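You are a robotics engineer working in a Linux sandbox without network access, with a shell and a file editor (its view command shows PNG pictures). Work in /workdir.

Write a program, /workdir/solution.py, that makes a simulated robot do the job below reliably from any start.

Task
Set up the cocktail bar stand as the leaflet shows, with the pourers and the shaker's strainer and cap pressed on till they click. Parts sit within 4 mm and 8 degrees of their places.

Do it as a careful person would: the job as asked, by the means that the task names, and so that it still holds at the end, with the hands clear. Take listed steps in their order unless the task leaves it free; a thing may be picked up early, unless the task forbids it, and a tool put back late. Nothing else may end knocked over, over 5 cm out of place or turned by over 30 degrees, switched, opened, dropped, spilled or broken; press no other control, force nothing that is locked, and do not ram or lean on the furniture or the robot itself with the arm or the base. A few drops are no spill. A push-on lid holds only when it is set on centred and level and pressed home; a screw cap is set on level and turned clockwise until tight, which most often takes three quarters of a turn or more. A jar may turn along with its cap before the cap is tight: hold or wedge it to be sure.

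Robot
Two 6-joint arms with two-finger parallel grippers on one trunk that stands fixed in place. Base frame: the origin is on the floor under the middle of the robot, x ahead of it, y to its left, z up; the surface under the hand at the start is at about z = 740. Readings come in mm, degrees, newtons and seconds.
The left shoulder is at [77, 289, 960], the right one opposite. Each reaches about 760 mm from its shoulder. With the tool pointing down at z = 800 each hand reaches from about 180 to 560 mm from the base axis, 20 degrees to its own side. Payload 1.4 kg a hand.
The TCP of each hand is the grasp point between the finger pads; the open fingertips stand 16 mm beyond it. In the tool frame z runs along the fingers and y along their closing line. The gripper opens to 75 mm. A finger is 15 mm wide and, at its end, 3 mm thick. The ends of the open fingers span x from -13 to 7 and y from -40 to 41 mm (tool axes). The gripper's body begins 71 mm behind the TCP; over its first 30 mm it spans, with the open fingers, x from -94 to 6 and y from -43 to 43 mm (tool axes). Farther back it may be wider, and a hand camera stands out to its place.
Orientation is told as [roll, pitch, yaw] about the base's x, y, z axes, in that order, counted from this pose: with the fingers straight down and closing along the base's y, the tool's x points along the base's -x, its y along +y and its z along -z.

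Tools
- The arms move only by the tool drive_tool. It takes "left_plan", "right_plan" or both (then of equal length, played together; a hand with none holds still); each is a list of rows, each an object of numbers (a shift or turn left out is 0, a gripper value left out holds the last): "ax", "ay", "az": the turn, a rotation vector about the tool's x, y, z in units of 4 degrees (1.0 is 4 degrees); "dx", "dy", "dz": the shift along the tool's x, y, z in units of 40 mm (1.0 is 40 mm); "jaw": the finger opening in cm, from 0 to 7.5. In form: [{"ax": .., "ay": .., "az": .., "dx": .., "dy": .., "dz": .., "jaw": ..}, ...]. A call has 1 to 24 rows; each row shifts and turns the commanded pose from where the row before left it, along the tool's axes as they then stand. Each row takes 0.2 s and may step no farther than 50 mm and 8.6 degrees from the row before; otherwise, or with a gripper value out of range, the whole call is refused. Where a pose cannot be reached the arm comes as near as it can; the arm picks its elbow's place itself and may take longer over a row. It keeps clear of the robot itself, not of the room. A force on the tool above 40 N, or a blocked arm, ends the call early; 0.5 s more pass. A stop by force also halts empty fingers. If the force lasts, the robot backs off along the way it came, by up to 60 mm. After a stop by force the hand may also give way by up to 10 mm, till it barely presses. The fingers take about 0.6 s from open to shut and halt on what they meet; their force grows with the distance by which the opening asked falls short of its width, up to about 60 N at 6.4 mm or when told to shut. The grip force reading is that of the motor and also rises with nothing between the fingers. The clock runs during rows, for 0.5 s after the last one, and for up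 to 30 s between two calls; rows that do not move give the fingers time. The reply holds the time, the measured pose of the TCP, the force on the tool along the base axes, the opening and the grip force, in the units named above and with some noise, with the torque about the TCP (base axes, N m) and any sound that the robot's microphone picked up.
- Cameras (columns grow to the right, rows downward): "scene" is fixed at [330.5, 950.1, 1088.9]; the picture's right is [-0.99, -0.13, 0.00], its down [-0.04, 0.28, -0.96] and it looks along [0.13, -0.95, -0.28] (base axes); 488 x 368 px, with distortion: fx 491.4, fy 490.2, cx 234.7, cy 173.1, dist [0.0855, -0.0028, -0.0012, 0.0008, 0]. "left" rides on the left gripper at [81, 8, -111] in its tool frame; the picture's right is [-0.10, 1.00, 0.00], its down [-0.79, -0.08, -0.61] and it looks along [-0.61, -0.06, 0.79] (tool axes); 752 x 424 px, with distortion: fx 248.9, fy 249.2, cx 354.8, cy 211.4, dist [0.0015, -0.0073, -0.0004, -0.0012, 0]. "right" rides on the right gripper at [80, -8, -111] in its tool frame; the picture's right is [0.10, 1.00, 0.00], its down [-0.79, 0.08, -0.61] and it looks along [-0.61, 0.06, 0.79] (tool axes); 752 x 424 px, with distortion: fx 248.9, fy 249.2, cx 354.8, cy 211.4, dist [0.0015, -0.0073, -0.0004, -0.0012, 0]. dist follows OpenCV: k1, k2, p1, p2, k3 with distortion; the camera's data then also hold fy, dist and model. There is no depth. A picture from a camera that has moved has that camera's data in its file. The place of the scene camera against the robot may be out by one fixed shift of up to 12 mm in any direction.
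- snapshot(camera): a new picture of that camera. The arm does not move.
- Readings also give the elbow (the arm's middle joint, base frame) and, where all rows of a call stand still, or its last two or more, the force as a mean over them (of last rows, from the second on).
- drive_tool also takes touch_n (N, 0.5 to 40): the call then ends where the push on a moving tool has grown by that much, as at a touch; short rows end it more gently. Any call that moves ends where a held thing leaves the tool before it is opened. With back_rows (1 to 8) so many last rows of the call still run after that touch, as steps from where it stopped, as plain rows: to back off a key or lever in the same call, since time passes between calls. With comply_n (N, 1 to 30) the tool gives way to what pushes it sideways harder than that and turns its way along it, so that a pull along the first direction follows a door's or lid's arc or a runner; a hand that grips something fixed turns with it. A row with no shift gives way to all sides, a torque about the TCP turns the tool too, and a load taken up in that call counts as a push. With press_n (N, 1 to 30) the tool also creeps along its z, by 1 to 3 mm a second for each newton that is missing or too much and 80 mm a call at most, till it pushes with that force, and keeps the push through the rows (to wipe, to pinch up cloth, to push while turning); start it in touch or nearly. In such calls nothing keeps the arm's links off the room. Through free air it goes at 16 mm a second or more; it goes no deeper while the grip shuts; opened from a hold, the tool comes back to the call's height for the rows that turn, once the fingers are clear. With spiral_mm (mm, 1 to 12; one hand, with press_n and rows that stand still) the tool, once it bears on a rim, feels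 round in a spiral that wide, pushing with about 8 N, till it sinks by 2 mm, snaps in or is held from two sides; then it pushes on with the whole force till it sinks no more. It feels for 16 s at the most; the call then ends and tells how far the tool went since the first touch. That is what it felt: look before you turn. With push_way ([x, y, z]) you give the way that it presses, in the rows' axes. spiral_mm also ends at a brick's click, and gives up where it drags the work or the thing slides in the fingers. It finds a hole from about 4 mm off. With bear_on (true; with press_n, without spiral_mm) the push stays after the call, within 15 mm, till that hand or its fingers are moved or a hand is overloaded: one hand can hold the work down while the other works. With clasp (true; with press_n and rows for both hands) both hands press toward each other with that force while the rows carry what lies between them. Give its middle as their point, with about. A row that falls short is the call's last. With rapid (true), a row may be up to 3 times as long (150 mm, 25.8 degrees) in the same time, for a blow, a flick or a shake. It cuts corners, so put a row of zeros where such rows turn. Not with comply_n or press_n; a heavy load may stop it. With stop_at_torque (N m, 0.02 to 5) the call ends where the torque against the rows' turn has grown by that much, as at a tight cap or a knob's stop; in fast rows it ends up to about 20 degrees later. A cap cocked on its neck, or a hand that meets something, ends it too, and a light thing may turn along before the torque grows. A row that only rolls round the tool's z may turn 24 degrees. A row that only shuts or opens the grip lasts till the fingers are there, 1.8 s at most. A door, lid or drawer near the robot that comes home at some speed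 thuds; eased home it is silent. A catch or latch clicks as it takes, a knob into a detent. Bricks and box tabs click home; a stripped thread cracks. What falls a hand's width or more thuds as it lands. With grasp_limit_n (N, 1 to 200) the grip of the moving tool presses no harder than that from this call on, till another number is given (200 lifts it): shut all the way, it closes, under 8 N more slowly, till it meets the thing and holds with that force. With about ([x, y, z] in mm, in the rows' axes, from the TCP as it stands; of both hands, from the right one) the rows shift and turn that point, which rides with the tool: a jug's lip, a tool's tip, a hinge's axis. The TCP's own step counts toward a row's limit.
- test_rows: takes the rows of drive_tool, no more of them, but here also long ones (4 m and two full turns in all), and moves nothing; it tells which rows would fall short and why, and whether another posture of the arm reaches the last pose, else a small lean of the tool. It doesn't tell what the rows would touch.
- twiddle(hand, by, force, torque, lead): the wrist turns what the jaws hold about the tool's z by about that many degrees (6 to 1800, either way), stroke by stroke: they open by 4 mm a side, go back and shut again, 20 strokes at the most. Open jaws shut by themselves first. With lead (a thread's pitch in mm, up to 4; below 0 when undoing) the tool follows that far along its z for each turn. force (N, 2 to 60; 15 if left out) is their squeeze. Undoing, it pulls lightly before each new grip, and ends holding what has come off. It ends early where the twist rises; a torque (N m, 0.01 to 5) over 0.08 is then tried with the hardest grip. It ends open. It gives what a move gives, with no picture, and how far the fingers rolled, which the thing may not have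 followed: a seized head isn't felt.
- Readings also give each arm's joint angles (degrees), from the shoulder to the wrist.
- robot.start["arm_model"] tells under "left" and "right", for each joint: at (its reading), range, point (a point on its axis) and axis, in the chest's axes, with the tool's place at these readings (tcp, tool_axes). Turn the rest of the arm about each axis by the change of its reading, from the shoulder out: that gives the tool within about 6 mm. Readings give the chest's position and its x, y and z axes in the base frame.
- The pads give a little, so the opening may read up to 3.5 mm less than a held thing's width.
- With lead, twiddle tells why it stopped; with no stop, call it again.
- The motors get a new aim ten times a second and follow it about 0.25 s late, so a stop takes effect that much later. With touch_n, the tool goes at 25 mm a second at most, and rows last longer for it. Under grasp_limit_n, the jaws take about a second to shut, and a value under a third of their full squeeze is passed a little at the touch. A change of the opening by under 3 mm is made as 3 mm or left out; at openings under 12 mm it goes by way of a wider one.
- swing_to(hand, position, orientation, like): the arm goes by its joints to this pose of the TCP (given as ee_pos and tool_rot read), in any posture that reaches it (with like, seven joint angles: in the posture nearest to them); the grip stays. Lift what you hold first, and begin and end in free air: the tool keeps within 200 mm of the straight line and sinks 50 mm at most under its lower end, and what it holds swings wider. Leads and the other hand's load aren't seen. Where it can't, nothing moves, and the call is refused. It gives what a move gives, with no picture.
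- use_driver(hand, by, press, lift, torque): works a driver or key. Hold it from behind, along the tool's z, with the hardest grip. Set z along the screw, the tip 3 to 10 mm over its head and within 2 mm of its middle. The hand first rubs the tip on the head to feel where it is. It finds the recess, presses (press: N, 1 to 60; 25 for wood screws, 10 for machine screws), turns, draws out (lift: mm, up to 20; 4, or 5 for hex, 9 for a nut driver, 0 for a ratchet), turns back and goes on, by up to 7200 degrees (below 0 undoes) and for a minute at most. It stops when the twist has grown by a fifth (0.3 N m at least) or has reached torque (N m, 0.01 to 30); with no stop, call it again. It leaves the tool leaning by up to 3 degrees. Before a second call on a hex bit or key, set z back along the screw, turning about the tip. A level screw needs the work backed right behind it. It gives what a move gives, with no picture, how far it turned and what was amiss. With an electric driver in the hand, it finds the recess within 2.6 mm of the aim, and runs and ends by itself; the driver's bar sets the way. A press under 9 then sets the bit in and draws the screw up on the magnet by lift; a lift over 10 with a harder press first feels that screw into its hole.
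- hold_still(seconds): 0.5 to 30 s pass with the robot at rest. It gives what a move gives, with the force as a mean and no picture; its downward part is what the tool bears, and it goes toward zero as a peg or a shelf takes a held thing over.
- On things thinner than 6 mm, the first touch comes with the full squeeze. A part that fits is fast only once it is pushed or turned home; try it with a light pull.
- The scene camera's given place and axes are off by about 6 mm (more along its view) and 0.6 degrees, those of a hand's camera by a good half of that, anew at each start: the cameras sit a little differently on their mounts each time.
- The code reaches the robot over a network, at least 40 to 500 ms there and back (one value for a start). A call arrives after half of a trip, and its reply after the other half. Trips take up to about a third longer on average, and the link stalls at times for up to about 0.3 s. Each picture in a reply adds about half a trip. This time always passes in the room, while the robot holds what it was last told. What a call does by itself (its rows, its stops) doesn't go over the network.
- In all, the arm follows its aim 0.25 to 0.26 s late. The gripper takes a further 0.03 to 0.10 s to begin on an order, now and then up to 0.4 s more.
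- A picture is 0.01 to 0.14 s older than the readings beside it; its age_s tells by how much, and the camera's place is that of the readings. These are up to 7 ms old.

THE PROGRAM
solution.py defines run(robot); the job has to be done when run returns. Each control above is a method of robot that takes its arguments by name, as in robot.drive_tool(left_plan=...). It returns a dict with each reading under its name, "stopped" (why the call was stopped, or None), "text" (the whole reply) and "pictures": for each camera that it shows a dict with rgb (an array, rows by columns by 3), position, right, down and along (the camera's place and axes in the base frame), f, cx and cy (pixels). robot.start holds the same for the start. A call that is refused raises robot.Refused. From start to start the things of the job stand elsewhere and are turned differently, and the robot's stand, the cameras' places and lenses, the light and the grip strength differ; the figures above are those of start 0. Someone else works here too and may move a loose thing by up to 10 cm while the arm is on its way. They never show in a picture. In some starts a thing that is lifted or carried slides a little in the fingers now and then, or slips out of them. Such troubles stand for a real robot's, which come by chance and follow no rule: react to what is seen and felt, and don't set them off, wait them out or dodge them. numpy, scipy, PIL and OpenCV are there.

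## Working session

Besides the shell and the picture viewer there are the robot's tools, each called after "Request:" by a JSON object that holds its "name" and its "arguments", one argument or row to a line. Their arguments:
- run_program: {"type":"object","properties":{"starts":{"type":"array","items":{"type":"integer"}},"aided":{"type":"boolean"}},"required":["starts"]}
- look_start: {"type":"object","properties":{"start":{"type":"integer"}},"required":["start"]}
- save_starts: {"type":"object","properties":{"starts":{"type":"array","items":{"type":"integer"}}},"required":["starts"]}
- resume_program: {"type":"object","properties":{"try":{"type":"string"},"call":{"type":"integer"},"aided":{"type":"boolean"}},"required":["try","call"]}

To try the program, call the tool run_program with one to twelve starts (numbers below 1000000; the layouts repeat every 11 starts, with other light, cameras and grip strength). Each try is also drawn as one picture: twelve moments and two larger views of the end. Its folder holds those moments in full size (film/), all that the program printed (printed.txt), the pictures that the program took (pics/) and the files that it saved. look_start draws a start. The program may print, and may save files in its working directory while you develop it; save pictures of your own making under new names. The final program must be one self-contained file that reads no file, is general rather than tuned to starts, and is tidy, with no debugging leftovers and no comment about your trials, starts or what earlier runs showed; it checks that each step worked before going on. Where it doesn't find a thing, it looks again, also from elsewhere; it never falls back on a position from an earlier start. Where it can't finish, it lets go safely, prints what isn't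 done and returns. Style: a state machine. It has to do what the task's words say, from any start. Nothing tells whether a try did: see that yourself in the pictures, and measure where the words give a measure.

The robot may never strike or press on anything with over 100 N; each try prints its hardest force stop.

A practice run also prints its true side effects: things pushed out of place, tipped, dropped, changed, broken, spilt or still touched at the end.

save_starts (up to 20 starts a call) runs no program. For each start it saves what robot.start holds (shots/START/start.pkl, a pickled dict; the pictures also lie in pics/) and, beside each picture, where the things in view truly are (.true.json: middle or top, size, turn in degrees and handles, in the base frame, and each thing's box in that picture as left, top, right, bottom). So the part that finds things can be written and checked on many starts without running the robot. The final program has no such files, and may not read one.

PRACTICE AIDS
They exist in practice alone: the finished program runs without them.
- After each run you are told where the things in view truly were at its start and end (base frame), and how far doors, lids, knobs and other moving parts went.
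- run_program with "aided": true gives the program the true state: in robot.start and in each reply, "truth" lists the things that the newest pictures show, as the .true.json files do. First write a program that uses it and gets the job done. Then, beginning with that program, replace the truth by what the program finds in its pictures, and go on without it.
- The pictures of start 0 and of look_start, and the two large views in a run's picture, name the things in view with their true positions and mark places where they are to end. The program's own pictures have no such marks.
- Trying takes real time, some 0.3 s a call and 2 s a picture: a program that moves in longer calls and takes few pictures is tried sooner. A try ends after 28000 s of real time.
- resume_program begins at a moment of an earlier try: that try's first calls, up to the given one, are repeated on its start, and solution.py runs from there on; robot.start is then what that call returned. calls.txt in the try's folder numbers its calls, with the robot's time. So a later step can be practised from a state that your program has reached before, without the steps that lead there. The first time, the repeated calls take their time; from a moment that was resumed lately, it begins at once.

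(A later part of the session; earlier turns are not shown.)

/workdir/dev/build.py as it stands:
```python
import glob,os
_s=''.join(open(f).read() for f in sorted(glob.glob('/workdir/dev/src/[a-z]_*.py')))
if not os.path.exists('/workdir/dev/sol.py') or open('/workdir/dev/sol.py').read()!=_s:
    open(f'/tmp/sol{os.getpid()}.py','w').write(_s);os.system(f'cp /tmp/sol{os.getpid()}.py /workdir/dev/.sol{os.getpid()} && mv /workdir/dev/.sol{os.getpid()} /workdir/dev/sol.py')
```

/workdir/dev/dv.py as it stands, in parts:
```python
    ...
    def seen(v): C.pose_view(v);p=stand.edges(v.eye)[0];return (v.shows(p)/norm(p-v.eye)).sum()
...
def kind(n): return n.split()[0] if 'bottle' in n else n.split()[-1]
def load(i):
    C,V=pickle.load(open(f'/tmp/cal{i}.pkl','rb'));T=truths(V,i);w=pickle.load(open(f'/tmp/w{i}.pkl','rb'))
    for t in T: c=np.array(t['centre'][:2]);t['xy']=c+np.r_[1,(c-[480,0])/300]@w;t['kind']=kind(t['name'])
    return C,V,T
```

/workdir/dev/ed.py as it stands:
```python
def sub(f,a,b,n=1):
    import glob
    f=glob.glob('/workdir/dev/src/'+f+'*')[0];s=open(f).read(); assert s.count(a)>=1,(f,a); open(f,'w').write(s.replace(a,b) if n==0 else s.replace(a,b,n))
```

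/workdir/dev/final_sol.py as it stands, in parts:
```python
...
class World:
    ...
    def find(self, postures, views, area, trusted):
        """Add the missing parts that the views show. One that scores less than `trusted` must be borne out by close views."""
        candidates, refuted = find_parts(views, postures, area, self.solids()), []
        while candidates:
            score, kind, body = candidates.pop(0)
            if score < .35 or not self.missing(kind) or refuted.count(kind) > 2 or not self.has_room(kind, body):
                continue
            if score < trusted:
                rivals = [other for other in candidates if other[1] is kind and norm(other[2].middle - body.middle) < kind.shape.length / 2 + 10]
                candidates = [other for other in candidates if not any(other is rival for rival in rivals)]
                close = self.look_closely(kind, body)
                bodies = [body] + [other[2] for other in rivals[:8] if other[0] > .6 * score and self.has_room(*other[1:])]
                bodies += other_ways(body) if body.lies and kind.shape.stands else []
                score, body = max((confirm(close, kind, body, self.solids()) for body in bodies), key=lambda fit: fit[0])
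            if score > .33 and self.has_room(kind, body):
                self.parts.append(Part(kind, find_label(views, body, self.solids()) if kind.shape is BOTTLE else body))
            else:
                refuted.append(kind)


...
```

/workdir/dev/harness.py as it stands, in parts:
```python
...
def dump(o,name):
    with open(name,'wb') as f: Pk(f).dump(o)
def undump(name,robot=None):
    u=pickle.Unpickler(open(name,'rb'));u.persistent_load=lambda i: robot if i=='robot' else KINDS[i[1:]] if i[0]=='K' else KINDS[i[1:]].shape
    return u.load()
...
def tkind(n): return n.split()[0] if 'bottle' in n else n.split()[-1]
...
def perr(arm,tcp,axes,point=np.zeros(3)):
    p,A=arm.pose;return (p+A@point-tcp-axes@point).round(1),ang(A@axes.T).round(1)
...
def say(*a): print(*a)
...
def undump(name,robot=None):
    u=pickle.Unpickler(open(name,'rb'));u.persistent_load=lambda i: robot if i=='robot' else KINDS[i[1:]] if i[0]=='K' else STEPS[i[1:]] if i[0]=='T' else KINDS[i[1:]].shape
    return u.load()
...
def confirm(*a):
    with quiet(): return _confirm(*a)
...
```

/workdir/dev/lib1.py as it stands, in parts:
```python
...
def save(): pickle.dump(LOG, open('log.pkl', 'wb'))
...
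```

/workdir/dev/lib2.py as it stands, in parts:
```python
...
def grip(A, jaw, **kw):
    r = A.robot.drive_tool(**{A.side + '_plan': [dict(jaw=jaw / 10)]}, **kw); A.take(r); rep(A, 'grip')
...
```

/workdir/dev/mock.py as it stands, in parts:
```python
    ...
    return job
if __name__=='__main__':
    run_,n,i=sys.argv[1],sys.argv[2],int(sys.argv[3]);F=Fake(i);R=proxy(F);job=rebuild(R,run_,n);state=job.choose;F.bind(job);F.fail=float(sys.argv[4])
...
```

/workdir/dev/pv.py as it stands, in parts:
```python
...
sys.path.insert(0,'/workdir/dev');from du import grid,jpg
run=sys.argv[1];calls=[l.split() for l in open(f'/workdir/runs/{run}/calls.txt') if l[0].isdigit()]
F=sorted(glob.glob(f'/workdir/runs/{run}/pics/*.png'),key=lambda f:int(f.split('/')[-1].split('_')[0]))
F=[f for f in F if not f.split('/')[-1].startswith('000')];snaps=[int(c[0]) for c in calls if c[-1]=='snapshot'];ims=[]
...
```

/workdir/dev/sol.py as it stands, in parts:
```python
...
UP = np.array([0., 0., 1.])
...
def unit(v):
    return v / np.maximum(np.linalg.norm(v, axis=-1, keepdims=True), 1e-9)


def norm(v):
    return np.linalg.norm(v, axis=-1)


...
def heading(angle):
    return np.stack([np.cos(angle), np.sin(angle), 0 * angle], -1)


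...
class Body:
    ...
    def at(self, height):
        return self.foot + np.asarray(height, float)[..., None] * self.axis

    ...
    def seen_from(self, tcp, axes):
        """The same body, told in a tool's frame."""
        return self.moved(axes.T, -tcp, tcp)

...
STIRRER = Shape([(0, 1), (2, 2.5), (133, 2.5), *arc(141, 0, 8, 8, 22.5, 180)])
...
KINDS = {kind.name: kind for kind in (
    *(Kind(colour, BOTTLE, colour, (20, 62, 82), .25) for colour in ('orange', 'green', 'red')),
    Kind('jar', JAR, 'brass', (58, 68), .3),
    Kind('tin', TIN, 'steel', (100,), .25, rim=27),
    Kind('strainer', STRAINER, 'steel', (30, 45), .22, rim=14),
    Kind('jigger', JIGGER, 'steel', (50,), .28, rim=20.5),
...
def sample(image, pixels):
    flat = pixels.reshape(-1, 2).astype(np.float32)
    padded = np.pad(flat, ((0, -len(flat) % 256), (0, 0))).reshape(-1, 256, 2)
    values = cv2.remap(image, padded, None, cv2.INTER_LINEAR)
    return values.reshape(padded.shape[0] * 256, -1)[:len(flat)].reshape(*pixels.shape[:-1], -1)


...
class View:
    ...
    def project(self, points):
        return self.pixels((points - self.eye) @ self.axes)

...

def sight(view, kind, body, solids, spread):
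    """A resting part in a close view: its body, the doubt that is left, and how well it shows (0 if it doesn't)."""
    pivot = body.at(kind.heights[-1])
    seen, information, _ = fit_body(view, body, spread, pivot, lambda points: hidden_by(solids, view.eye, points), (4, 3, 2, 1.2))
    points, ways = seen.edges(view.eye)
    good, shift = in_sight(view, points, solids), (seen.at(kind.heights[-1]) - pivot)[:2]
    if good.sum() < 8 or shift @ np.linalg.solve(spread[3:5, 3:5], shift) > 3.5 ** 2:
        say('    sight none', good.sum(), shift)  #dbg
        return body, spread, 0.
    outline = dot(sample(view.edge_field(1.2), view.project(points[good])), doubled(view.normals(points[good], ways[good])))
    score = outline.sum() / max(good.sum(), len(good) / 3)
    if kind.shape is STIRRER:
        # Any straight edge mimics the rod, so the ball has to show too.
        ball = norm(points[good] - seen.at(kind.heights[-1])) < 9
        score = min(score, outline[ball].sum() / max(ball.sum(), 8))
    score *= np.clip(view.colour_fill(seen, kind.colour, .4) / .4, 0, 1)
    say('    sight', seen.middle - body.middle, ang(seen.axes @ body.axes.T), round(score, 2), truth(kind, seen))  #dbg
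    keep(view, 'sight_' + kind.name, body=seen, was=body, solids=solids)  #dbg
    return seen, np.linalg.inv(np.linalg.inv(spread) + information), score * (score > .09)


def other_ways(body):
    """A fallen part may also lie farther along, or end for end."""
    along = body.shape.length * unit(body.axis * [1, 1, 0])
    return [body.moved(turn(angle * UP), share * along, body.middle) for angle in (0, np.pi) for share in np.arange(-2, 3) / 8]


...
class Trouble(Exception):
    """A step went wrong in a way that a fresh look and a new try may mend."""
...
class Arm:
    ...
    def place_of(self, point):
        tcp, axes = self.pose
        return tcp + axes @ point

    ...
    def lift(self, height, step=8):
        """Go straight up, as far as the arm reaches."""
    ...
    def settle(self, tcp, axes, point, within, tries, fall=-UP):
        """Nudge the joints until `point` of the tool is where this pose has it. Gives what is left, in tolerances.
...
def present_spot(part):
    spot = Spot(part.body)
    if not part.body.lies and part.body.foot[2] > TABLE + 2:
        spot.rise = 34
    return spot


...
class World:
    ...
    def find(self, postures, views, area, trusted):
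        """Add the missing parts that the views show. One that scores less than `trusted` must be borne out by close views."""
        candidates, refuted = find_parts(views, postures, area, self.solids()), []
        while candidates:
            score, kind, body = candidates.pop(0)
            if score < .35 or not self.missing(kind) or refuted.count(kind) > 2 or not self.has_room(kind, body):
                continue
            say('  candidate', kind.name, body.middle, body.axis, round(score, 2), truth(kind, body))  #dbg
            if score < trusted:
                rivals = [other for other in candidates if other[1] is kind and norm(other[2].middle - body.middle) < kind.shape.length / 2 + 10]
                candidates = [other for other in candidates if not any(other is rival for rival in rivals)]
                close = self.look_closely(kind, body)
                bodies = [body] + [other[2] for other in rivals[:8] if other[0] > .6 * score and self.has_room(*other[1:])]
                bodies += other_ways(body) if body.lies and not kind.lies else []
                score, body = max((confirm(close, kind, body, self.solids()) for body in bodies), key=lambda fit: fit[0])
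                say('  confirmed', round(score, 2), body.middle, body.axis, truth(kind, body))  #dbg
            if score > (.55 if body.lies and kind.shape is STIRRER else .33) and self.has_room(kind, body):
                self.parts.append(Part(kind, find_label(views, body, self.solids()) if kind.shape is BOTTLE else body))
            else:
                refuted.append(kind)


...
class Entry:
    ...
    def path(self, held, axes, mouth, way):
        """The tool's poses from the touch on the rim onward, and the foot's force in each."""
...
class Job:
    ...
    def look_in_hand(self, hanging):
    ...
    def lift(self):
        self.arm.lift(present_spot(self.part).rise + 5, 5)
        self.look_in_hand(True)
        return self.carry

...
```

```bash
cd /workdir/runs; for s in 117 130; do echo "== $s"; n=$(grep -n "DROP stirrer" 045_start$s/printed.txt | head -1 | cut -d: -f1); sed -n "$n,\$p" 045_start$s/printed.txt | grep "DROP\|TROUBLE\|candidate\|confirmed\|cost\|make sure\|closed\|set down\|at grip" | head -52 | cut -c1-150; done
```

```text
== 117
DROP stirrer [ 559.5 -255.8  840.7]
TROUBLE stirrer: forced drop
  candidate stirrer [ 638.6 -256.6  774.8] [ 0.9 -0.1 -0.4] 0.8 T[2, -6, -14] z[735.0, 787.0] tilt101 yaw-97.0
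  confirmed 0.48 [ 639.6 -262.1  759.2] [ 1.   0.  -0.2] T[1, -1, 2] z[735.0, 787.0] tilt101 yaw-97.0
  candidate stirrer [668.8 -70.8 762.5] [-0.6 -0.8  0.1] 0.61 T[-28, -192, -1] z[735.0, 787.0] tilt101 yaw-97.0
  confirmed 0.3 [696.1 -89.5 751.4] [0.3 0.9 0.3] T[-55, -173, 10] z[735.0, 787.0] tilt101 yaw-97.0
  candidate stirrer [ 588.9 -185.5  769.4] [0.5 0.9 0. ] 0.51 T[52, -77, -8] z[735.0, 787.0] tilt101 yaw-97.0
  confirmed 0.22 [ 584.2 -227.6  768.4] [-0.6 -0.8  0. ] T[57, -35, -7] z[735.0, 787.0] tilt101 yaw-97.0
  candidate stirrer [ 638.8 -256.5  770.5] [ 0.9 -0.1 -0.3] 1.15 T[2, -7, -9] z[735.0, 787.0] tilt101 yaw-97.0
  confirmed 0 [ 638.8 -256.5  770.5] [ 0.9 -0.1 -0.3] T[2, -7, -9] z[735.0, 787.0] tilt101 yaw-97.0
  candidate stirrer [ 718.9 -196.   745.4] [-0.2 -1.   0. ] 0.62 T[-78, -67, 16] z[735.0, 787.0] tilt101 yaw-97.0
  confirmed 0.35 [ 785.4 -152.7  754.3] [-0.6  0.8 -0.1] T[-144, -110, 7] z[735.0, 787.0] tilt101 yaw-97.0
  candidate stirrer [510.1  49.1 775.4] [-0.1 -1.   0. ] 0.61 T[131, -312, -14] z[735.0, 787.0] tilt101 yaw-97.0
  confirmed 0.59 [511.9  49.2 774.2] [0.1 1.  0. ] T[129, -312, -13] z[735.0, 787.0] tilt101 yaw-97.0
  candidate stirrer [ 638.4 -256.6  770.5] [ 0.9 -0.1 -0.3] 1.15 T[3, -6, -9] z[735.0, 787.0] tilt101 yaw-97.0
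  confirmed 0.59 [ 637.1 -261.9  761.8] [ 1.   0.  -0.2] T[4, -1, -1] z[735.0, 787.0] tilt101 yaw-97.0
  candidate stirrer [561.6  -5.2 775.4] [-0.1  1.   0. ] 0.87 T[79, -258, -14] z[735.0, 787.0] tilt101 yaw-97.0
  confirmed 0.21 [557.9  18.9 774.5] [-0.1  1.   0. ] T[83, -282, -13] z[735.0, 787.0] tilt101 yaw-97.0
  candidate stirrer [ 718.5 -196.1  745.4] [-0.2 -1.   0. ] 0.62 T[-78, -67, 16] z[735.0, 787.0] tilt101 yaw-97.0
  confirmed 0.27 [ 848.1 -104.   749.8] [-1.   0.1 -0. ] T[-207, -159, 11] z[735.0, 787.0] tilt101 yaw-97.0
TROUBLE stirrer: the part was not found
  candidate stirrer [417.7 132.4 775.4] [0. 1. 0.] 0.95 T[223, -395, -14] z[735.0, 787.0] tilt101 yaw-97.0
  confirmed 0.23 [418.1  96.  772.6] [-0.1  1.   0. ] T[223, -359, -12] z[735.0, 787.0] tilt101 yaw-97.0
  candidate stirrer [573.5 190.3 770.8] [-0.6 -0.8  0.1] 0.78 T[67, -453, -10] z[735.0, 787.0] tilt101 yaw-97.0
  confirmed 0.0 [571.4 201.2 770.5] [-0.5 -0.9  0.1] T[70, -464, -10] z[735.0, 787.0] tilt101 yaw-97.0
  candidate stirrer [ 636.4 -256.6  770.5] [ 0.9 -0.1 -0.3] 0.68 T[5, -6, -9] z[735.0, 787.0] tilt101 yaw-97.0
  confirmed 0.34 [ 641.1 -262.3  758.8] [ 1.   0.1 -0.3] T[0, -1, 2] z[735.0, 787.0] tilt101 yaw-97.0
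TROUBLE stirrer: the part was not found
  candidate stirrer [829.8 333.8 745.4] [-1.  -0.1  0. ] 1.19 T[-189, -597, 16] z[735.0, 787.0] tilt101 yaw-97.0
  confirmed 0.31 [795.4 321.1 744.7] [-1.  -0.1  0.1] T[-154, -584, 16] z[735.0, 787.0] tilt101 yaw-97.0
  candidate stirrer [658.1 616.4 745.4] [-0.7  0.7  0. ] 1.19 T[-17, -879, 16] z[735.0, 787.0] tilt101 yaw-97.0
  confirmed 0 [658.1 616.4 745.4] [-0.7  0.7  0. ] T[-17, -879, 16] z[735.0, 787.0] tilt101 yaw-97.0
  candidate stirrer [ 638.4 -262.7  770.5] [ 0.9  0.1 -0.3] 0.72 T[3, 0, -9] z[735.0, 787.0] tilt101 yaw-97.0
  confirmed 0.43 [ 640.8 -263.4  768.8] [ 0.9  0.  -0.3] T[0, 0, -8] z[735.0, 787.0] tilt101 yaw-97.0
TROUBLE stirrer: the part was not found
  candidate stirrer [823.8 334.8 745.4] [-1.  -0.1  0. ] 1.02 T[-183, -598, 16] z[735.0, 787.0] tilt101 yaw-97.0
  confirmed 0.75 [805.4 353.1 741. ] [-0.9 -0.4  0.1] T[-164, -616, 20] z[735.0, 787.0] tilt101 yaw-97.0
  candidate stirrer [682.5 258.3 745.4] [0.5 0.9 0. ] 0.79 T[-41, -521, 16] z[735.0, 787.0] tilt101 yaw-97.0
  confirmed 0.5 [711.8 251.8 745.9] [0.1 1.  0. ] T[-71, -515, 15] z[735.0, 787.0] tilt101 yaw-97.0
  candidate stirrer [504.5 -15.1 775.4] [-0.2 -1.   0. ] 0.69 T[136, -248, -14] z[735.0, 787.0] tilt101 yaw-97.0
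  confirmed 0.33 [516.6  -5.9 773.6] [0.2 1.  0. ] T[124, -257, -13] z[735.0, 787.0] tilt101 yaw-97.0
muddler cost 5.4 right axis [-0.6 -0.  -0.8] at [ 631.7 -331.1  815. ]
TROUBLE muddler: the part is not where it was
  make sure 0 [0. 0. 0.] T[-79, 9, 0] z[744.0, 886.0] tilt0 yaw-100.0
TROUBLE muddler: the part is lost
  candidate muddler [ 551.7 -323.1  815. ] [0. 0. 1.] 2.28 T[1, 1, 0] z[744.0, 886.0] tilt0 yaw-100.0
  confirmed 2.05 [ 549.7 -322.2  813.7] [-0.  0.  1.] T[3, 0, 1] z[744.0, 886.0] tilt0 yaw-100.0
muddler cost 5.5 right axis [-0.6 -0.  -0.8] at [ 549.7 -322.2  813.7]
  at grip [-1.5 -1.4  0.8] [-0.8  0.5 -0.3]
  closed 21.4 22.0
  put cost 3.7 [536.7  -9.8 748. ] [0. 0. 1.]
pick 1 cost 5.1 right axis [-0.7 -0.  -0.7] at [ 573.7 -347.1  789.2]
== 130
DROP stirrer [576.2 -80.6 935.7]
TROUBLE stirrer: forced drop
  candidate stirrer [635.   35.7 818.5] [0. 0. 1.] 0.67 T[31, -183, -52] z[736.0, 797.0] tilt106 yaw71.0
  confirmed 0 [635.   35.7 818.5] [0. 0. 1.] T[31, -183, -52] z[736.0, 797.0] tilt106 yaw71.0
  candidate stirrer [ 665.4 -146.1  764.8] [-0.8  0.6  0.1] 0.54 T[1, -1, 1] z[736.0, 797.0] tilt106 yaw71.0
  confirmed 0.4 [ 654.9 -133.3  763.1] [ 0.7 -0.8  0.1] T[11, -14, 3] z[736.0, 797.0] tilt106 yaw71.0
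  candidate stirrer [ 564.  -182.4  769.4] [0.1 1.  0. ] 0.53 T[102, 35, -3] z[736.0, 797.0] tilt106 yaw71.0
  confirmed 0.36 [ 564.5 -183.7  765.3] [0.  1.  0.1] T[101, 37, 1] z[736.0, 797.0] tilt106 yaw71.0
  candidate stirrer [ 661.9 -141.   763.8] [ 0.9 -0.4 -0.2] 1.26 T[4, -6, 2] z[736.0, 797.0] tilt106 yaw71.0
  confirmed 0.69 [ 657.9 -142.3  765.5] [ 0.9 -0.4 -0.3] T[8, -5, 0] z[736.0, 797.0] tilt106 yaw71.0
stirrer cost 55.1 right axis [-0.8 -0.   0.6] at [ 657.9 -142.3  765.5]
  at grip [-1.8 -1.4 -7.2] [ 0.1  0.8 -0.5]
  closed 4.5 5.0
  put cost inf [458.6  24.1 745. ] [0. 0. 1.]
TROUBLE stirrer: there is no spot for the part in this grip
  put cost inf [458.6  24.1 745. ] [0. 0. 1.]
TROUBLE stirrer: there is no spot for the part in this grip
  put cost inf [458.6  24.1 745. ] [0. 0. 1.]
TROUBLE stirrer: there is no spot for the part in this grip
  put cost inf [458.6  24.1 745. ] [0. 0. 1.]
TROUBLE stirrer: there is no spot for the part in this grip
  put cost inf [458.6  24.1 745. ] [0. 0. 1.]
TROUBLE stirrer: there is no spot for the part in this grip
  put cost inf [458.6  24.1 745. ] [0. 0. 1.]
TROUBLE stirrer: there is no spot for the part in this grip
  put cost inf [458.6  24.1 745. ] [0. 0. 1.]
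TROUBLE stirrer: there is no spot for the part in this grip
  put cost inf [458.6  24.1 745. ] [0. 0. 1.]
TROUBLE stirrer: there is no spot for the part in this grip
  put cost inf [373.1 402.1 740. ] [0. 0. 1.]
TROUBLE stirrer: there is no spot for the part in this grip
  put cost inf [373.1 402.1 740. ] [0. 0. 1.]
TROUBLE stirrer: there is no spot for the part in this grip
  put cost inf [373.1 402.1 740. ] [0. 0. 1.]
TROUBLE stirrer: there is no spot for the part in this grip
  put cost inf [373.1 402.1 740. ] [0. 0. 1.]
TROUBLE stirrer: there is no spot for the part in this grip
TROUBLE stirrer: stopped in row 1 (right hand): the held thing left the tool; the commanded pose is now the measured one
  candidate stirrer [ 695.7 -165.4  757.9] [-0.9  0.3  0.2] 0.55 T[0, -4, 3] z[735.0, 787.0] tilt101 yaw80.0
  confirmed 0.33 [ 679.9 -229.1  735.2] [-0.2  1.   0.1] T[16, 60, 26] z[735.0, 787.0] tilt101 yaw80.0
  candidate stirrer [ 563.9 -207.9  769.4] [-0. -1.  0.] 0.47 T[132, 39, -8] z[735.0, 787.0] tilt101 yaw80.0
  confirmed 0.36 [ 599.5 -195.1  770.1] [-0.3  1.   0. ] T[97, 26, -9] z[735.0, 787.0] tilt101 yaw80.0
  candidate stirrer [ 563.1 -338.9  757.9] [0.1 1.  0.2] 0.35 T[133, 170, 3] z[735.0, 787.0] tilt101 yaw80.0
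  confirmed 0.42 [ 562.4 -340.9  754.9] [-0.1 -1.   0.2] T[134, 172, 6] z[735.0, 787.0] tilt101 yaw80.0
  candidate stirrer [ 691.6 -164.   759.3] [ 0.9 -0.3 -0.2] 0.76 T[4, -5, 2] z[735.0, 787.0] tilt101 yaw80.0
  confirmed 0.48 [ 689.7 -164.6  761.4] [ 0.9 -0.3 -0.2] T[6, -4, 0] z[735.0, 787.0] tilt101 yaw80.0
  candidate stirrer [789.6   8.7 745.4] [-0.9  0.4  0. ] 0.71 T[-94, -178, 16] z[735.0, 787.0] tilt101 yaw80.0
  confirmed 0 [789.6   8.7 745.4] [-0.9  0.4  0. ] T[-94, -178, 16] z[735.0, 787.0] tilt101 yaw80.0
  candidate stirrer [495.7  70.7 775.4] [-0.2 -1.   0. ] 0.62 T[200, -240, -14] z[735.0, 787.0] tilt101 yaw80.0
  confirmed 0.6 [514.9 101.8 778.5] [0.1 1.  0. ] T[181, -271, -18] z[735.0, 787.0] tilt101 yaw80.0
  candidate stirrer [724.2 461.6 745.4] [-0.1 -1.   0. ] 1.08 T[-28, -631, 16] z[735.0, 787.0] tilt101 yaw80.0
  confirmed 0.51 [731.8 435.9 736.8] [-0.1 -1.   0.1] T[-36, -605, 24] z[735.0, 787.0] tilt101 yaw80.0
```

```bash
cd /workdir/runs; f=045_start117/printed.txt; n=$(grep -n "DROP stirrer" $f | head -1 | cut -d: -f1); sed -n "$((n-16)),${n}p" $f | cut -c1-150; python3 - <<'E'
import pickle,numpy as np,glob
for run in sorted(glob.glob('/workdir/runs/04[0-5]_*')):
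    try: L=pickle.load(open(run+'/truthlog.pkl','rb'))
    except Exception as e: continue
    last=None;out=[]
    for n,c,T in L:
        for name,cen,tilt,yaw in T:
            if 'rack' in name or 'stand' in name: out.append(name)
    names={t[0] for _,_,T in L for t in T}
    if run.endswith('045_start117'):
        print(names)
        prev={}
        for n,c,T in L:
            for name,cen,tilt,yaw in T:
                if name in('wooden muddler','steel stirrer'):
                    if name not in prev or np.abs(np.array(cen)-prev[name]).max()>8: print(n,c,name,cen,tilt,yaw)
                    prev[name]=np.array(cen)
E
```

```text
    sight [-1.4  2.8 -0.7] [-0.  0. -0.] 0.72 T[2, -3, 1] z[758.0, 826.0] tilt0 yaw-65.0
[741 1269s] choose
[741 1269s] plan
stirrer cost 6.9 right axis [-0.9 -0.  -0.5] at [ 636.  -262.5  816.9]
[741 1269s] approach
    sight [-0.3 -0.5 -0.4] [-0.3  0.1  0. ] 0.18 T[2, 0, 1] z[744.0, 893.0] tilt2 yaw-95.0
[745 1281s] grasp
    lag [-1.   0.3 -0.5]
    lag [-1.2  0.4 -0.7]
    lag [-1.7 -0.2 -0.7]
    lag [-1.3 -0.4  0.3]
  at grip [ 0.8  0.7 -0.1] [ 0.2 -0.1  0.2]
  closed 5.0 5.0
[754 1293s] lift
[756 1295s] carry
  put cost 1.8 [458.9 -28.  745. ] [0. 0. 1.]
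DROP stirrer [ 559.5 -255.8  840.7]
{'shaker tin', 'orange bitters bottle', 'green bitters bottle', 'red bitters bottle', 'shaker strainer', 'shaker cap', 'wooden muddler', 'olive jar', 'steel jigger', 'brass pourer', 'steel stirrer', 'olive pick'}
0 0.0 steel stirrer [638.0, -264.0, 819.0] 2 -95.0
0 0.0 wooden muddler [630.0, -330.0, 815.0] 0 -95.0
755 1294.8 steel stirrer [623.0, -263.0, 821.0] 9 -94.0
755 1294.8 wooden muddler [603.0, -329.0, 816.0] 5 -102.0
758 1298.1 steel stirrer [571.0, -256.0, 917.0] 10 -94.0
758 1298.1 wooden muddler [554.0, -323.0, 815.0] 1 -103.0
759 1299.1 steel stirrer [643.0, -262.0, 761.0] 100 -96.0
1083 1997.0 wooden muddler [550.0, -323.0, 850.0] 1 -100.0
1085 2003.9 wooden muddler [612.0, -103.0, 968.0] 20 -42.0
1086 2006.9 wooden muddler [534.0, -11.0, 862.0] 0 -30.0
1088 2009.7 wooden muddler [533.0, -5.0, 853.0] 8 -29.0
1089 2011.1 wooden muddler [535.0, -4.0, 843.0] 8 -30.0
1098 2021.8 wooden muddler [537.0, -1.0, 833.0] 8 -29.0
1099 2024.9 wooden muddler [537.0, -9.0, 819.0] 1 -29.0
```

View /workdir/runs/045_start117/film.png

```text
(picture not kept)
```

```bash
cd /workdir/runs/045_start117; sed -n '744,760p' calls.txt | cut -c1-200; ls pics | grep -c .; ls pics | tail -3; python3 - <<'E'
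import json,glob
F=sorted(glob.glob('pics/*.json'));print(F[:2]);d=json.load(open(F[5]));print({k:(v if len(str(v))<60 else '..') for k,v in d.items()})
E
```

```text
744 1280.7 s drive_tool
745 1280.7 s snapshot
746 1282.2 s drive_tool
747 1283.6 s drive_tool
748 1285.0 s drive_tool
749 1286.3 s drive_tool
750 1287.7 s drive_tool
751 1288.9 s drive_tool
752 1289.7 s drive_tool
753 1291.6 s drive_tool
754 1292.6 s drive_tool
755 1294.8 s drive_tool
756 1294.8 s snapshot
757 1295.7 s swing_to
758 1298.1 s drive_tool
759 1299.1 s drive_tool
760 1300.0 s drive_tool
968
994_left.png
996_left.json
996_left.png
['pics/000_left.json', 'pics/000_right.json']
{'position': [427.6, 377.0, 1064.7], 'right': [0.9854, 0.1696, 0.0135], 'down': [0.1271, -0.786, 0.605], 'along': [0.1133, -0.5944, -0.7961], 'f': 248.9, 'cx': 354.8, 'cy': 211.4, 'fy': 249.2, 'dist': [0.0015, -0.0073, -0.0004, -0.0012, 0], 'model': 'radial', 'age_s': 0.046}
```

```bash
cd /workdir/runs/045_start117; ls pics | grep "^7[3-6]" | grep png | tr '\n' ' '; ls views | grep stirrer | head -5; cd /workdir/dev; cat > t14.py <<'E'
from harness import *
import json,glob
for n in (745,756):
    f=glob.glob(f'/workdir/runs/045_start117/pics/{n}_*.json');print(f,[json.load(open(x))['position'] for x in f],[json.load(open(x))['along'] for x in f])
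from PIL import Image
ims=[np.array(Image.open(glob.glob(f'/workdir/runs/045_start117/pics/{n}_*.png')[0]).convert('RGB')) for n in (745,756)]
Image.fromarray(np.vstack(ims)).save('/workdir/v/a.jpg',quality=88)
E
./py t14.py
```

```text
730_left.png 733_left.png 741_left.png 755_left.png 757_left.png 761_left.png 766_left.png 001_sight_stirrer.pkl
002_sight_stirrer.pkl
003_sight_stirrer.pkl
137_sight_stirrer.pkl
138_search_stirrer.pkl
[] [] []
[] [] []Traceback (most recent call last):
  File "/workdir/dev/t14.py", line 6, in <module>
    ims=[np.array(Image.open(glob.glob(f'/workdir/runs/045_start117/pics/{n}_*.png')[0]).convert('RGB')) for n in (745,756)]
                             ~~~~~~~~~~~~~~~~~~~~~~~~~~~~~~~~~~~~~~~~~~~~~~~~~~~~~~~^^^
IndexError: list index out of range
```

```bash
cd /workdir/dev; cat > t14.py <<'E'
from harness import *
import json,glob
from PIL import Image
def pic(run,call):
    F=sorted(glob.glob(f'/workdir/runs/{run}/pics/*.png'),key=lambda f:int(os.path.basename(f).split('_')[0]));F=[f for f in F if not os.path.basename(f).startswith('000')]
    S=[int(l.split()[0]) for l in open(f'/workdir/runs/{run}/calls.txt') if 'snapshot' in l]
    print(len(F),len(S));return F[S.index(call)]
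if __name__=='__main__':
    fs=[pic(sys.argv[1],int(n)) for n in sys.argv[2:]]
    for f in fs: d=json.load(open(f[:-3]+'json'));print(f,d['position'],d['along'])
    Image.fromarray(np.vstack([np.array(Image.open(f).convert('RGB')) for f in fs])).save('/workdir/v/a.jpg',quality=88)
E
./py t14.py 045_start117 745 756
```

```text
481 481
481 481
/workdir/runs/045_start117/pics/802_right.png [502.0, -254.8, 903.9] [0.987, -0.083, 0.1381]
/workdir/runs/045_start117/pics/813_right.png [486.2, -254.9, 815.6] [0.9974, -0.0618, 0.0374]
```

View /workdir/v/a.jpg

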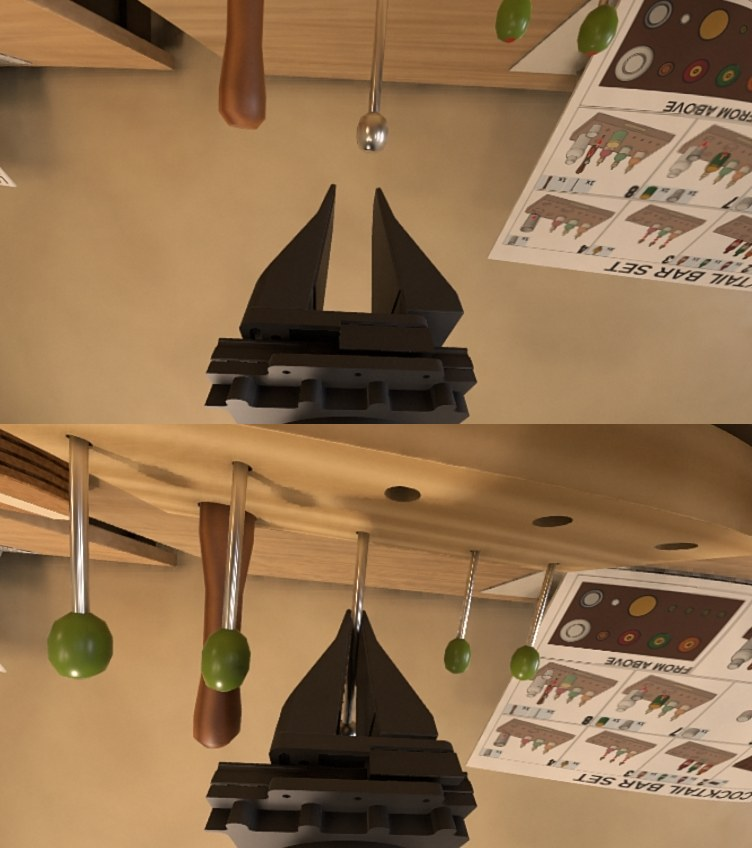

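```bash
cd /workdir/dev; cat > t15.py <<'E'
import pickle,numpy as np,glob,re
for run in sorted(glob.glob('/workdir/runs/0[34][0-9]_*')):
    try: L=pickle.load(open(run+'/truthlog.pkl','rb'));P=open(run+'/printed.txt').read().split('\n')
    except Exception as e: continue
    out=[];kind=None
    for i,l in enumerate(P):
        m=re.match(r'(stirrer|muddler|pick \d) cost \S+ (\w+) axis \[(.*?)\] at \[(.*?)\]',l)
        if m: kind=m.group(1);ax=float(m.group(3).split()[0]);at=np.array(m.group(4).split(),float)
        elif ' cost ' in l and not l.startswith(' '): kind=None
        m=re.match(r'\[(\d+) \d+s\] lift',l)
        if m and kind and at[2]>785:
            n=int(m.group(1));nm={'s':'steel stirrer','m':'wooden muddler','p':'olive pick'}[kind[0]]
            def get(k):
                T=[T for c,_,T in L if c<=k][-1];T=[t for t in T if t[0]==nm]
                return min(T,key=lambda t:np.linalg.norm(np.array(t[1])[:2]-at[:2])) if T else None
            a,b=get(n),get(n+2)
            if a and b:
                d=np.array(b[1])-a[1]
                if kind[0]=='s' or d[2]<28 or np.hypot(*d[:2])>9: out.append(f'{kind[0]}{ax:.1f}:dz{d[2]:.0f},dx{np.hypot(*d[:2]):.0f},t{b[2]}')
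    if out: print(run[14:],' '.join(out))
E
./py t15.py
```

```text
035_start1 s-0.3:dz31,dx1,t2
035_start3 s-0.3:dz33,dx3,t3 m-0.3:dz19,dx2,t1
036_start0 s-0.3:dz33,dx4,t2
036_start1 s-0.3:dz36,dx2,t2
036_start4 s-0.5:dz34,dx2,t2 p-0.6:dz25,dx6,t3
037_start0 s-0.3:dz35,dx1,t3
037_start2 s-0.5:dz16,dx2,t2
037_start3 s-0.3:dz36,dx5,t2
038_start10 s-0.6:dz11,dx0,t2 m-0.6:dz23,dx1,t1
038_start2 s-0.5:dz37,dx2,t2
038_start4 s-0.5:dz17,dx1,t2 p-0.7:dz27,dx1,t2
038_start6 s-0.5:dz32,dx7,t3
038_start7 s-0.6:dz29,dx4,t4
040_start1 s-0.3:dz31,dx1,t2
040_start16 s-0.4:dz41,dx1,t2
040_start18 s-0.9:dz34,dx1,t2
040_start21 s-0.9:dz17,dx1,t3 m-0.6:dz19,dx2,t1
040_start8 s-0.4:dz33,dx2,t2 m-0.6:dz27,dx1,t1
040_start9 s-0.9:dz15,dx2,t4
043_start13 s-0.4:dz19,dx0,t2 m-0.5:dz21,dx2,t0
043_start14 s-0.4:dz35,dx3,t3 m-0.5:dz18,dx2,t180
043_start20 s-0.9:dz34,dx1,t3
043_start27 s-0.4:dz31,dx4,t4 m-0.6:dz13,dx4,t1
043_start29 s-0.9:dz18,dx0,t4 m-0.6:dz18,dx1,t1
043_start32 s-0.9:dz34,dx1,t3 m-0.6:dz18,dx0,t0
044_start110 s-0.3:dz34,dx2,t2
044_start111 s-0.3:dz31,dx6,t3
044_start112 s-0.4:dz39,dx3,t3
044_start113 s-0.3:dz37,dx1,t3
044_start114 s-0.4:dz32,dx4,t3
044_start115 s-0.4:dz42,dx1,t2
044_start116 s-0.4:dz39,dx1,t2
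044_start117 s-0.9:dz13,dx0,t3 m-0.6:dz20,dx0,t0
044_start118 s-0.4:dz-22,dx75,t67
044_start119 s-0.9:dz11,dx1,t3 m-0.6:dz0,dx1,t0 m-0.6:dz12,dx2,t1
044_start120 s-0.9:dz17,dx0,t3 m-0.6:dz19,dx0,t1
045_start117 s-0.9:dz3,dx16,t9
045_start125 s-0.4:dz35,dx2,t2 p-0.7:dz27,dx2,t2
045_start127 s-0.4:dz20,dx0,t2
045_start129 s-0.4:dz37,dx1,t3
045_start130 s-0.9:dz12,dx1,t2
```

```bash
cd /workdir/dev; cat > /tmp/e4.py <<'E'
from ed import sub
sub('l','''    def lift(self):
        self.arm.lift(present_spot(self.part).rise + 5, 5)
        self.look_in_hand(True)
''','''    def lift(self):
        """Raise the part straight up. Out of a hole it goes by short, checked steps, since it would jam if it tilted."""
        arm, foot, rise = self.arm, self.grip.held.foot, present_spot(self.part).rise + 5
        tcp, axes = arm.pose

        def risen():
            return (arm.place_of(foot) - tcp - axes @ foot)[2]

        for _ in range(20):
            if risen() > rise - 15 or rise < 20:
                break
            arm.settle(tcp + (risen() + 8) * UP, axes, foot, (2., 2., 3., .015, .015, .08), 1, give=.06)
            say('    rise', *perr(arm, tcp, axes, foot))  #dbg
        else:
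            self.in_hand = False
            raise Trouble('the part sticks in its hole')
        arm.lift(rise - risen(), 5)
        with contextlib.suppress(OutOfReach):
            arm.settle(tcp + rise * UP, axes, foot, (15, 15, 8, .2, .2, .2), 3, give=.06)
        say('  risen', *perr(arm, tcp, axes, foot))  #dbg
        self.look_in_hand(True)
''')
sub('f','''    def settle(self, tcp, axes, point, within, tries, fall=-UP):''','''    def settle(self, tcp, axes, point, within, tries, fall=-UP, give=.03):''')
sub('f','''to its proper height.
''','''to its proper height.
        It stops when a joint gives way by more than `give` beyond its friction.
''')
sub('f','friction + .03).any()','friction + give).any()')
sub('l','''        held = body.seen_from(*arm.pose)
''','''        held = grip.held if grip.rough else body.seen_from(*arm.pose)
''')
E
PYTHONPATH=. ./py /tmp/e4.py; python3 build.py; cat > t16.py <<'E'
"""dataset of lying stirrer confirmations"""
from harness import *
import glob
sol.truth=lambda *a:0;sol.say=lambda *a:0;sol.keep=lambda *a,**k:0
D=[]
for run in sys.argv[2:]:
    G={}
    for f in sorted(glob.glob(f'/workdir/runs/{run}/views/*_sight_stirrer.pkl'),key=lambda f:int(f.split('/')[-1].split('_')[0])):
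        v=undump(f)
        if v.was.lies: G.setdefault(v.call,[]).append((f,v))
    for call,V in G.items():
        U=[];F=[]
        for f,v in V:
            if not any(norm(v.eye-u.eye)<1 for u in U): U.append(v);F.append(f)
        if len(U)<2: continue
        b=V[0][1].was;T=[t for t in V[0][1].truth or [] if tkind(t['name'])=='stirrer']
        s,bb=max((confirm(U,KINDS['stirrer'],x,U[0].solids) for x in [b]+other_ways(b)),key=lambda x:x[0])
        d=min([norm(np.array(t['centre'])-bb.middle) for t in T],default=999)
        if s>.25: D.append((run,call,F,bb,s,d))
dump(D,sys.argv[1]);print(len(D))
E
(./py t16.py /tmp/d1.pkl 040_start18 044_start118 044_start119 045_start129 &  ./py t16.py /tmp/d2.pkl 045_start117 045_start130 045_start125 045_start127; wait); sed -n 76,102p src/c_view.py
```

```text
19
26
    def contrast(self):
        """Brightness, and the two ways in which a colour can differ from the table's, weighted for edges."""
        if 'contrast' not in self.cache:
            self.cache['contrast'] = cv2.GaussianBlur(cv2.transform(self.rgb.astype(np.float32), HUES.T / self.wood), (0, 0), .6)
        return self.cache['contrast']

    def likeness(self, colour):
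        """How much each pixel looks like one of the COLOURS, from 0 to 1."""
        if colour not in self.cache:
            image = self.contrast()
            hue = image[..., 1:] / (image[..., :1] + .1)
            *centre, wide, high = COLOURS[colour]
            match = np.exp(-.5 * (((hue - np.float32(centre)) / np.float32([wide, high])) ** 2).sum(2))
            self.cache[colour] = cv2.GaussianBlur(match / (match + .25) * 1.25 * self.free, (0, 0), 1.2)
        return self.cache[colour]

    def colour_fill(self, body, colour, against):
        """How well a colour shows just inside a body's outline, less `against` times how well just outside."""
        if colour == 'steel':
            return .25
        mask, band, (height, radius) = np.zeros_like(self.free), np.ones((15, 15), np.uint8), body.shape.profile.T
        rings = self.project(body.at(height)[:, None] + radius[:, None, None] * heading(np.arange(24) * np.pi / 12) @ body.axes.T)
        for pair in zip(rings, rings[1:]):
            cv2.fillConvexPoly(mask, cv2.convexHull(np.vstack(pair).round().astype(np.int32)), 1)
        inside, outside = (mask - cv2.erode(mask, band)) * self.free, (cv2.dilate(mask, band) - mask) * self.free
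        return (self.likeness(colour) * (inside / (inside.sum() + 30) - against * outside / (outside.sum() + 30))).sum()
```

```bash
cd /workdir/dev; cat > t17.py <<'E'
from harness import *
from PIL import Image
D=undump('/tmp/d1.pkl')+undump('/tmp/d2.pkl')
D=[d for d in D if d[4]>.33 or d[5]<16]
D.sort(key=lambda d:(d[5]>16,d[4]))
rows=[]
for run,call,F,b,s,d in D:
    tiles=[]
    for f in F[:3]:
        v=undump(f);c=b.at(141);side=unit(np.cross(b.axis,v.eye-c))
        h,o=np.mgrid[100:160:.45,-14:14:.45]
        px=v.project(b.at(h)+o[...,None]*side);im=sample(v.rgb.astype(np.float32),px).clip(0,255).astype(np.uint8).transpose(1,0,2)
        tiles.append(np.pad(im,((0,2),(0,2),(0,0))))
    while len(tiles)<3: tiles.append(0*tiles[0])
    r=np.ascontiguousarray(np.hstack(tiles));cv2.putText(r,f'{"T" if d<16 else "x"}{s:.2f}',(2,14),0,.45,(0,255,0) if d<16 else (255,0,0),1);rows.append(r)
while len(rows)%3: rows.append(0*rows[0])
n=len(rows)//3
Image.fromarray(np.hstack([np.pad(np.vstack(rows[k*n:(k+1)*n]),((0,0),(0,10),(0,0))) for k in range(3)])).save('/workdir/v/a.jpg',quality=90);print(len(D))
E
./py t17.py
```

```text
37
```

View /workdir/v/a.jpg

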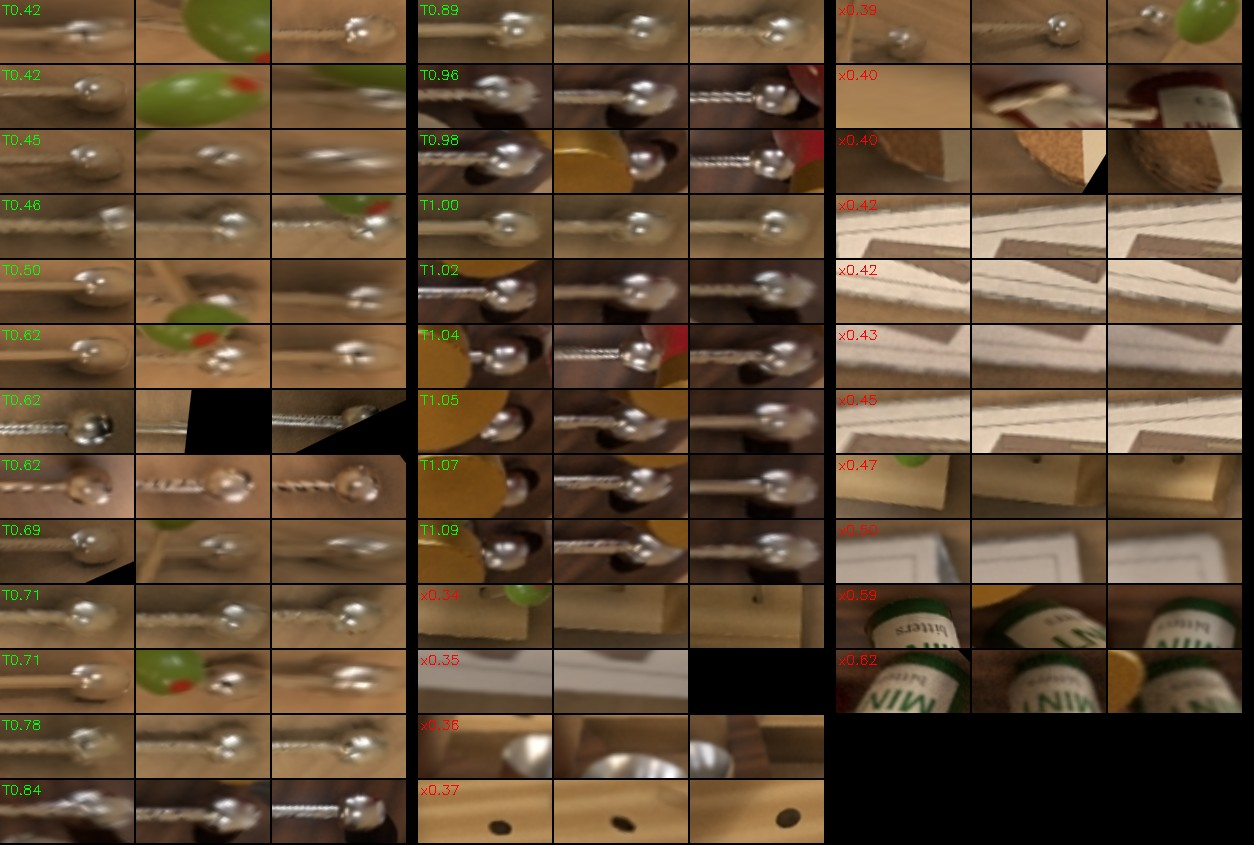

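```bash
cd /workdir/dev; cat > t18.py <<'E'
from harness import *
np.set_printoptions(precision=2)
D=undump('/tmp/d1.pkl')+undump('/tmp/d2.pkl')
D.sort(key=lambda d:(d[5]>16,d[4]))
def glint(view,centre):
    side=unit(np.cross(UP,view.eye-centre));up=unit(np.cross(view.eye-centre,side))
    r,a=np.mgrid[0:14:.7,0:6.28:.2]
    v=sample(view.rgb,view.project(centre+(r*np.cos(a))[...,None]*side+(r*np.sin(a))[...,None]*up))[...,2].astype(float)/view.wood[2]+.1
    return np.log(np.percentile(v[r<7],97)/np.percentile(v[r>10],80))
for run,call,F,b,s,d in D:
    g=np.array([glint(undump(f),b.at(141)) for f in F[:3]])
    print('T' if d<16 else 'x','%.2f'%s,g,end=' | ')
E
./py t18.py
```

```text
T 0.42 [ 0.83 -0.29  1.12] | T 0.42 [0.61 0.16 0.66] | T 0.45 [0.83 0.74 0.82] | T 0.46 [0.32 0.92 0.94] | T 0.50 [0.54 0.91 1.04] | T 0.62 [0.64 1.   0.87] | T 0.62 [1.11 0.   1.19] | T 0.62 [0.32 0.81 1.09] | T 0.69 [0.69 0.68 0.81] | T 0.71 [1.01 1.06 0.92] | T 0.71 [0.92 1.09 0.99] | T 0.78 [0.75 1.08 1.  ] | T 0.84 [1.03 1.49 1.68] | T 0.89 [1.13 1.2  0.99] | T 0.96 [1.06 1.49 1.58] | T 0.98 [1.38 1.81 1.42] | T 1.00 [1.18 1.16 0.98] | T 1.02 [1.88 1.38 1.12] | T 1.04 [1.87 1.36 1.46] | T 1.05 [1.56 1.53 1.2 ] | T 1.07 [1.36 1.58 1.49] | T 1.09 [1.89 1.52 1.23] | x 0.26 [-0.23  0.8  -0.15] | x 0.27 [-0.03 -0.98  0.64] | x 0.28 [0.21 0.23] | x 0.29 [ 0.12  0.13 -0.08] | x 0.29 [ 0.   -0.52 -0.37] | x 0.29 [0.21 0.1  0.06] | x 0.31 [ 0.18 -0.73  0.42] | x 0.32 [-0.16  0.07  0.13] | x 0.34 [0.16 0.23 0.13] | x 0.35 [0.02 0.01] | x 0.36 [ 0.09 -0.31 -0.71] | x 0.37 [ 0.03  0.   -0.12] | x 0.39 [ 0.02  0.78 -0.36] | x 0.40 [0.01 0.27 0.1 ] | x 0.40 [-0.47 -0.65 -0.65] | x 0.42 [0.03 0.02 0.05] | x 0.42 [0.04 0.04 0.03] | x 0.43 [0.03 0.07 0.06] | x 0.45 [0.05 0.02 0.04] | x 0.47 [0.09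 0.22 0.53] | x 0.50 [0.03 0.   0.  ] | x 0.59 [0.28 0.44 0.16] | x 0.62 [0.43 0.45 0.58] | 
```

```bash
cd /workdir/dev; cat > /tmp/e5.py <<'E'
from ed import sub
sub('e','''def sight(view''','''def glint(view, centre):
    """How much brighter the highlight on a steel ball is than what surrounds the ball, as a logarithm."""
    side, (radius, angle) = unit(np.cross(UP, view.eye - centre)), np.mgrid[0:14:.7, 0:2 * np.pi:.2]
    points = centre + radius[..., None] * heading(angle)[..., :2] @ [side, unit(np.cross(view.eye - centre, side))]
    blue = sample(view.rgb, view.project(points))[..., 2] / view.wood[2] + .1
    return np.log(np.percentile(blue[radius < 7], 97) / np.percentile(blue[radius > 10], 80))


def sight(view''')
sub('e','''        score = min(score, outline[ball].sum() / max(ball.sum(), 8))
''','''        score = min(score, outline[ball].sum() / max(ball.sum(), 8))
        score *= np.clip(glint(view, seen.at(kind.heights[-1])) / .6, 0, 1.4) if body.lies else 1
''')
sub('i','''score > (.55 if body.lies and kind.shape is STIRRER else .33) and''','''score > .33 and''')
E
PYTHONPATH=. ./py /tmp/e5.py; python3 build.py; sed -i 's/if s>.25: D.append/if s>.2 or d<16: D.append/' t16.py
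(./py t16.py /tmp/d1.pkl 040_start18 044_start118 044_start119 045_start129 &  ./py t16.py /tmp/d2.pkl 045_start117 045_start130 045_start125 045_start127; wait); ./py t18.py | tr '|' '\n' | cut -c1-8 | tr '\n' ' '
```

```text
15
13
T 0.00 [  T 0.00   T 0.00   T 0.47   T 0.56   T 0.56   T 0.60   T 0.68   T 0.79   T 0.87   T 0.87   T 0.97   T 0.99   T 1.04   T 1.16   T 1.23   T 1.35   T 1.41   T 1.42   T 1.43   T 1.48   T 1.51   T 1.52   T 1.52   x 0.23   x 0.27   x 0.27   x 0.42    
```

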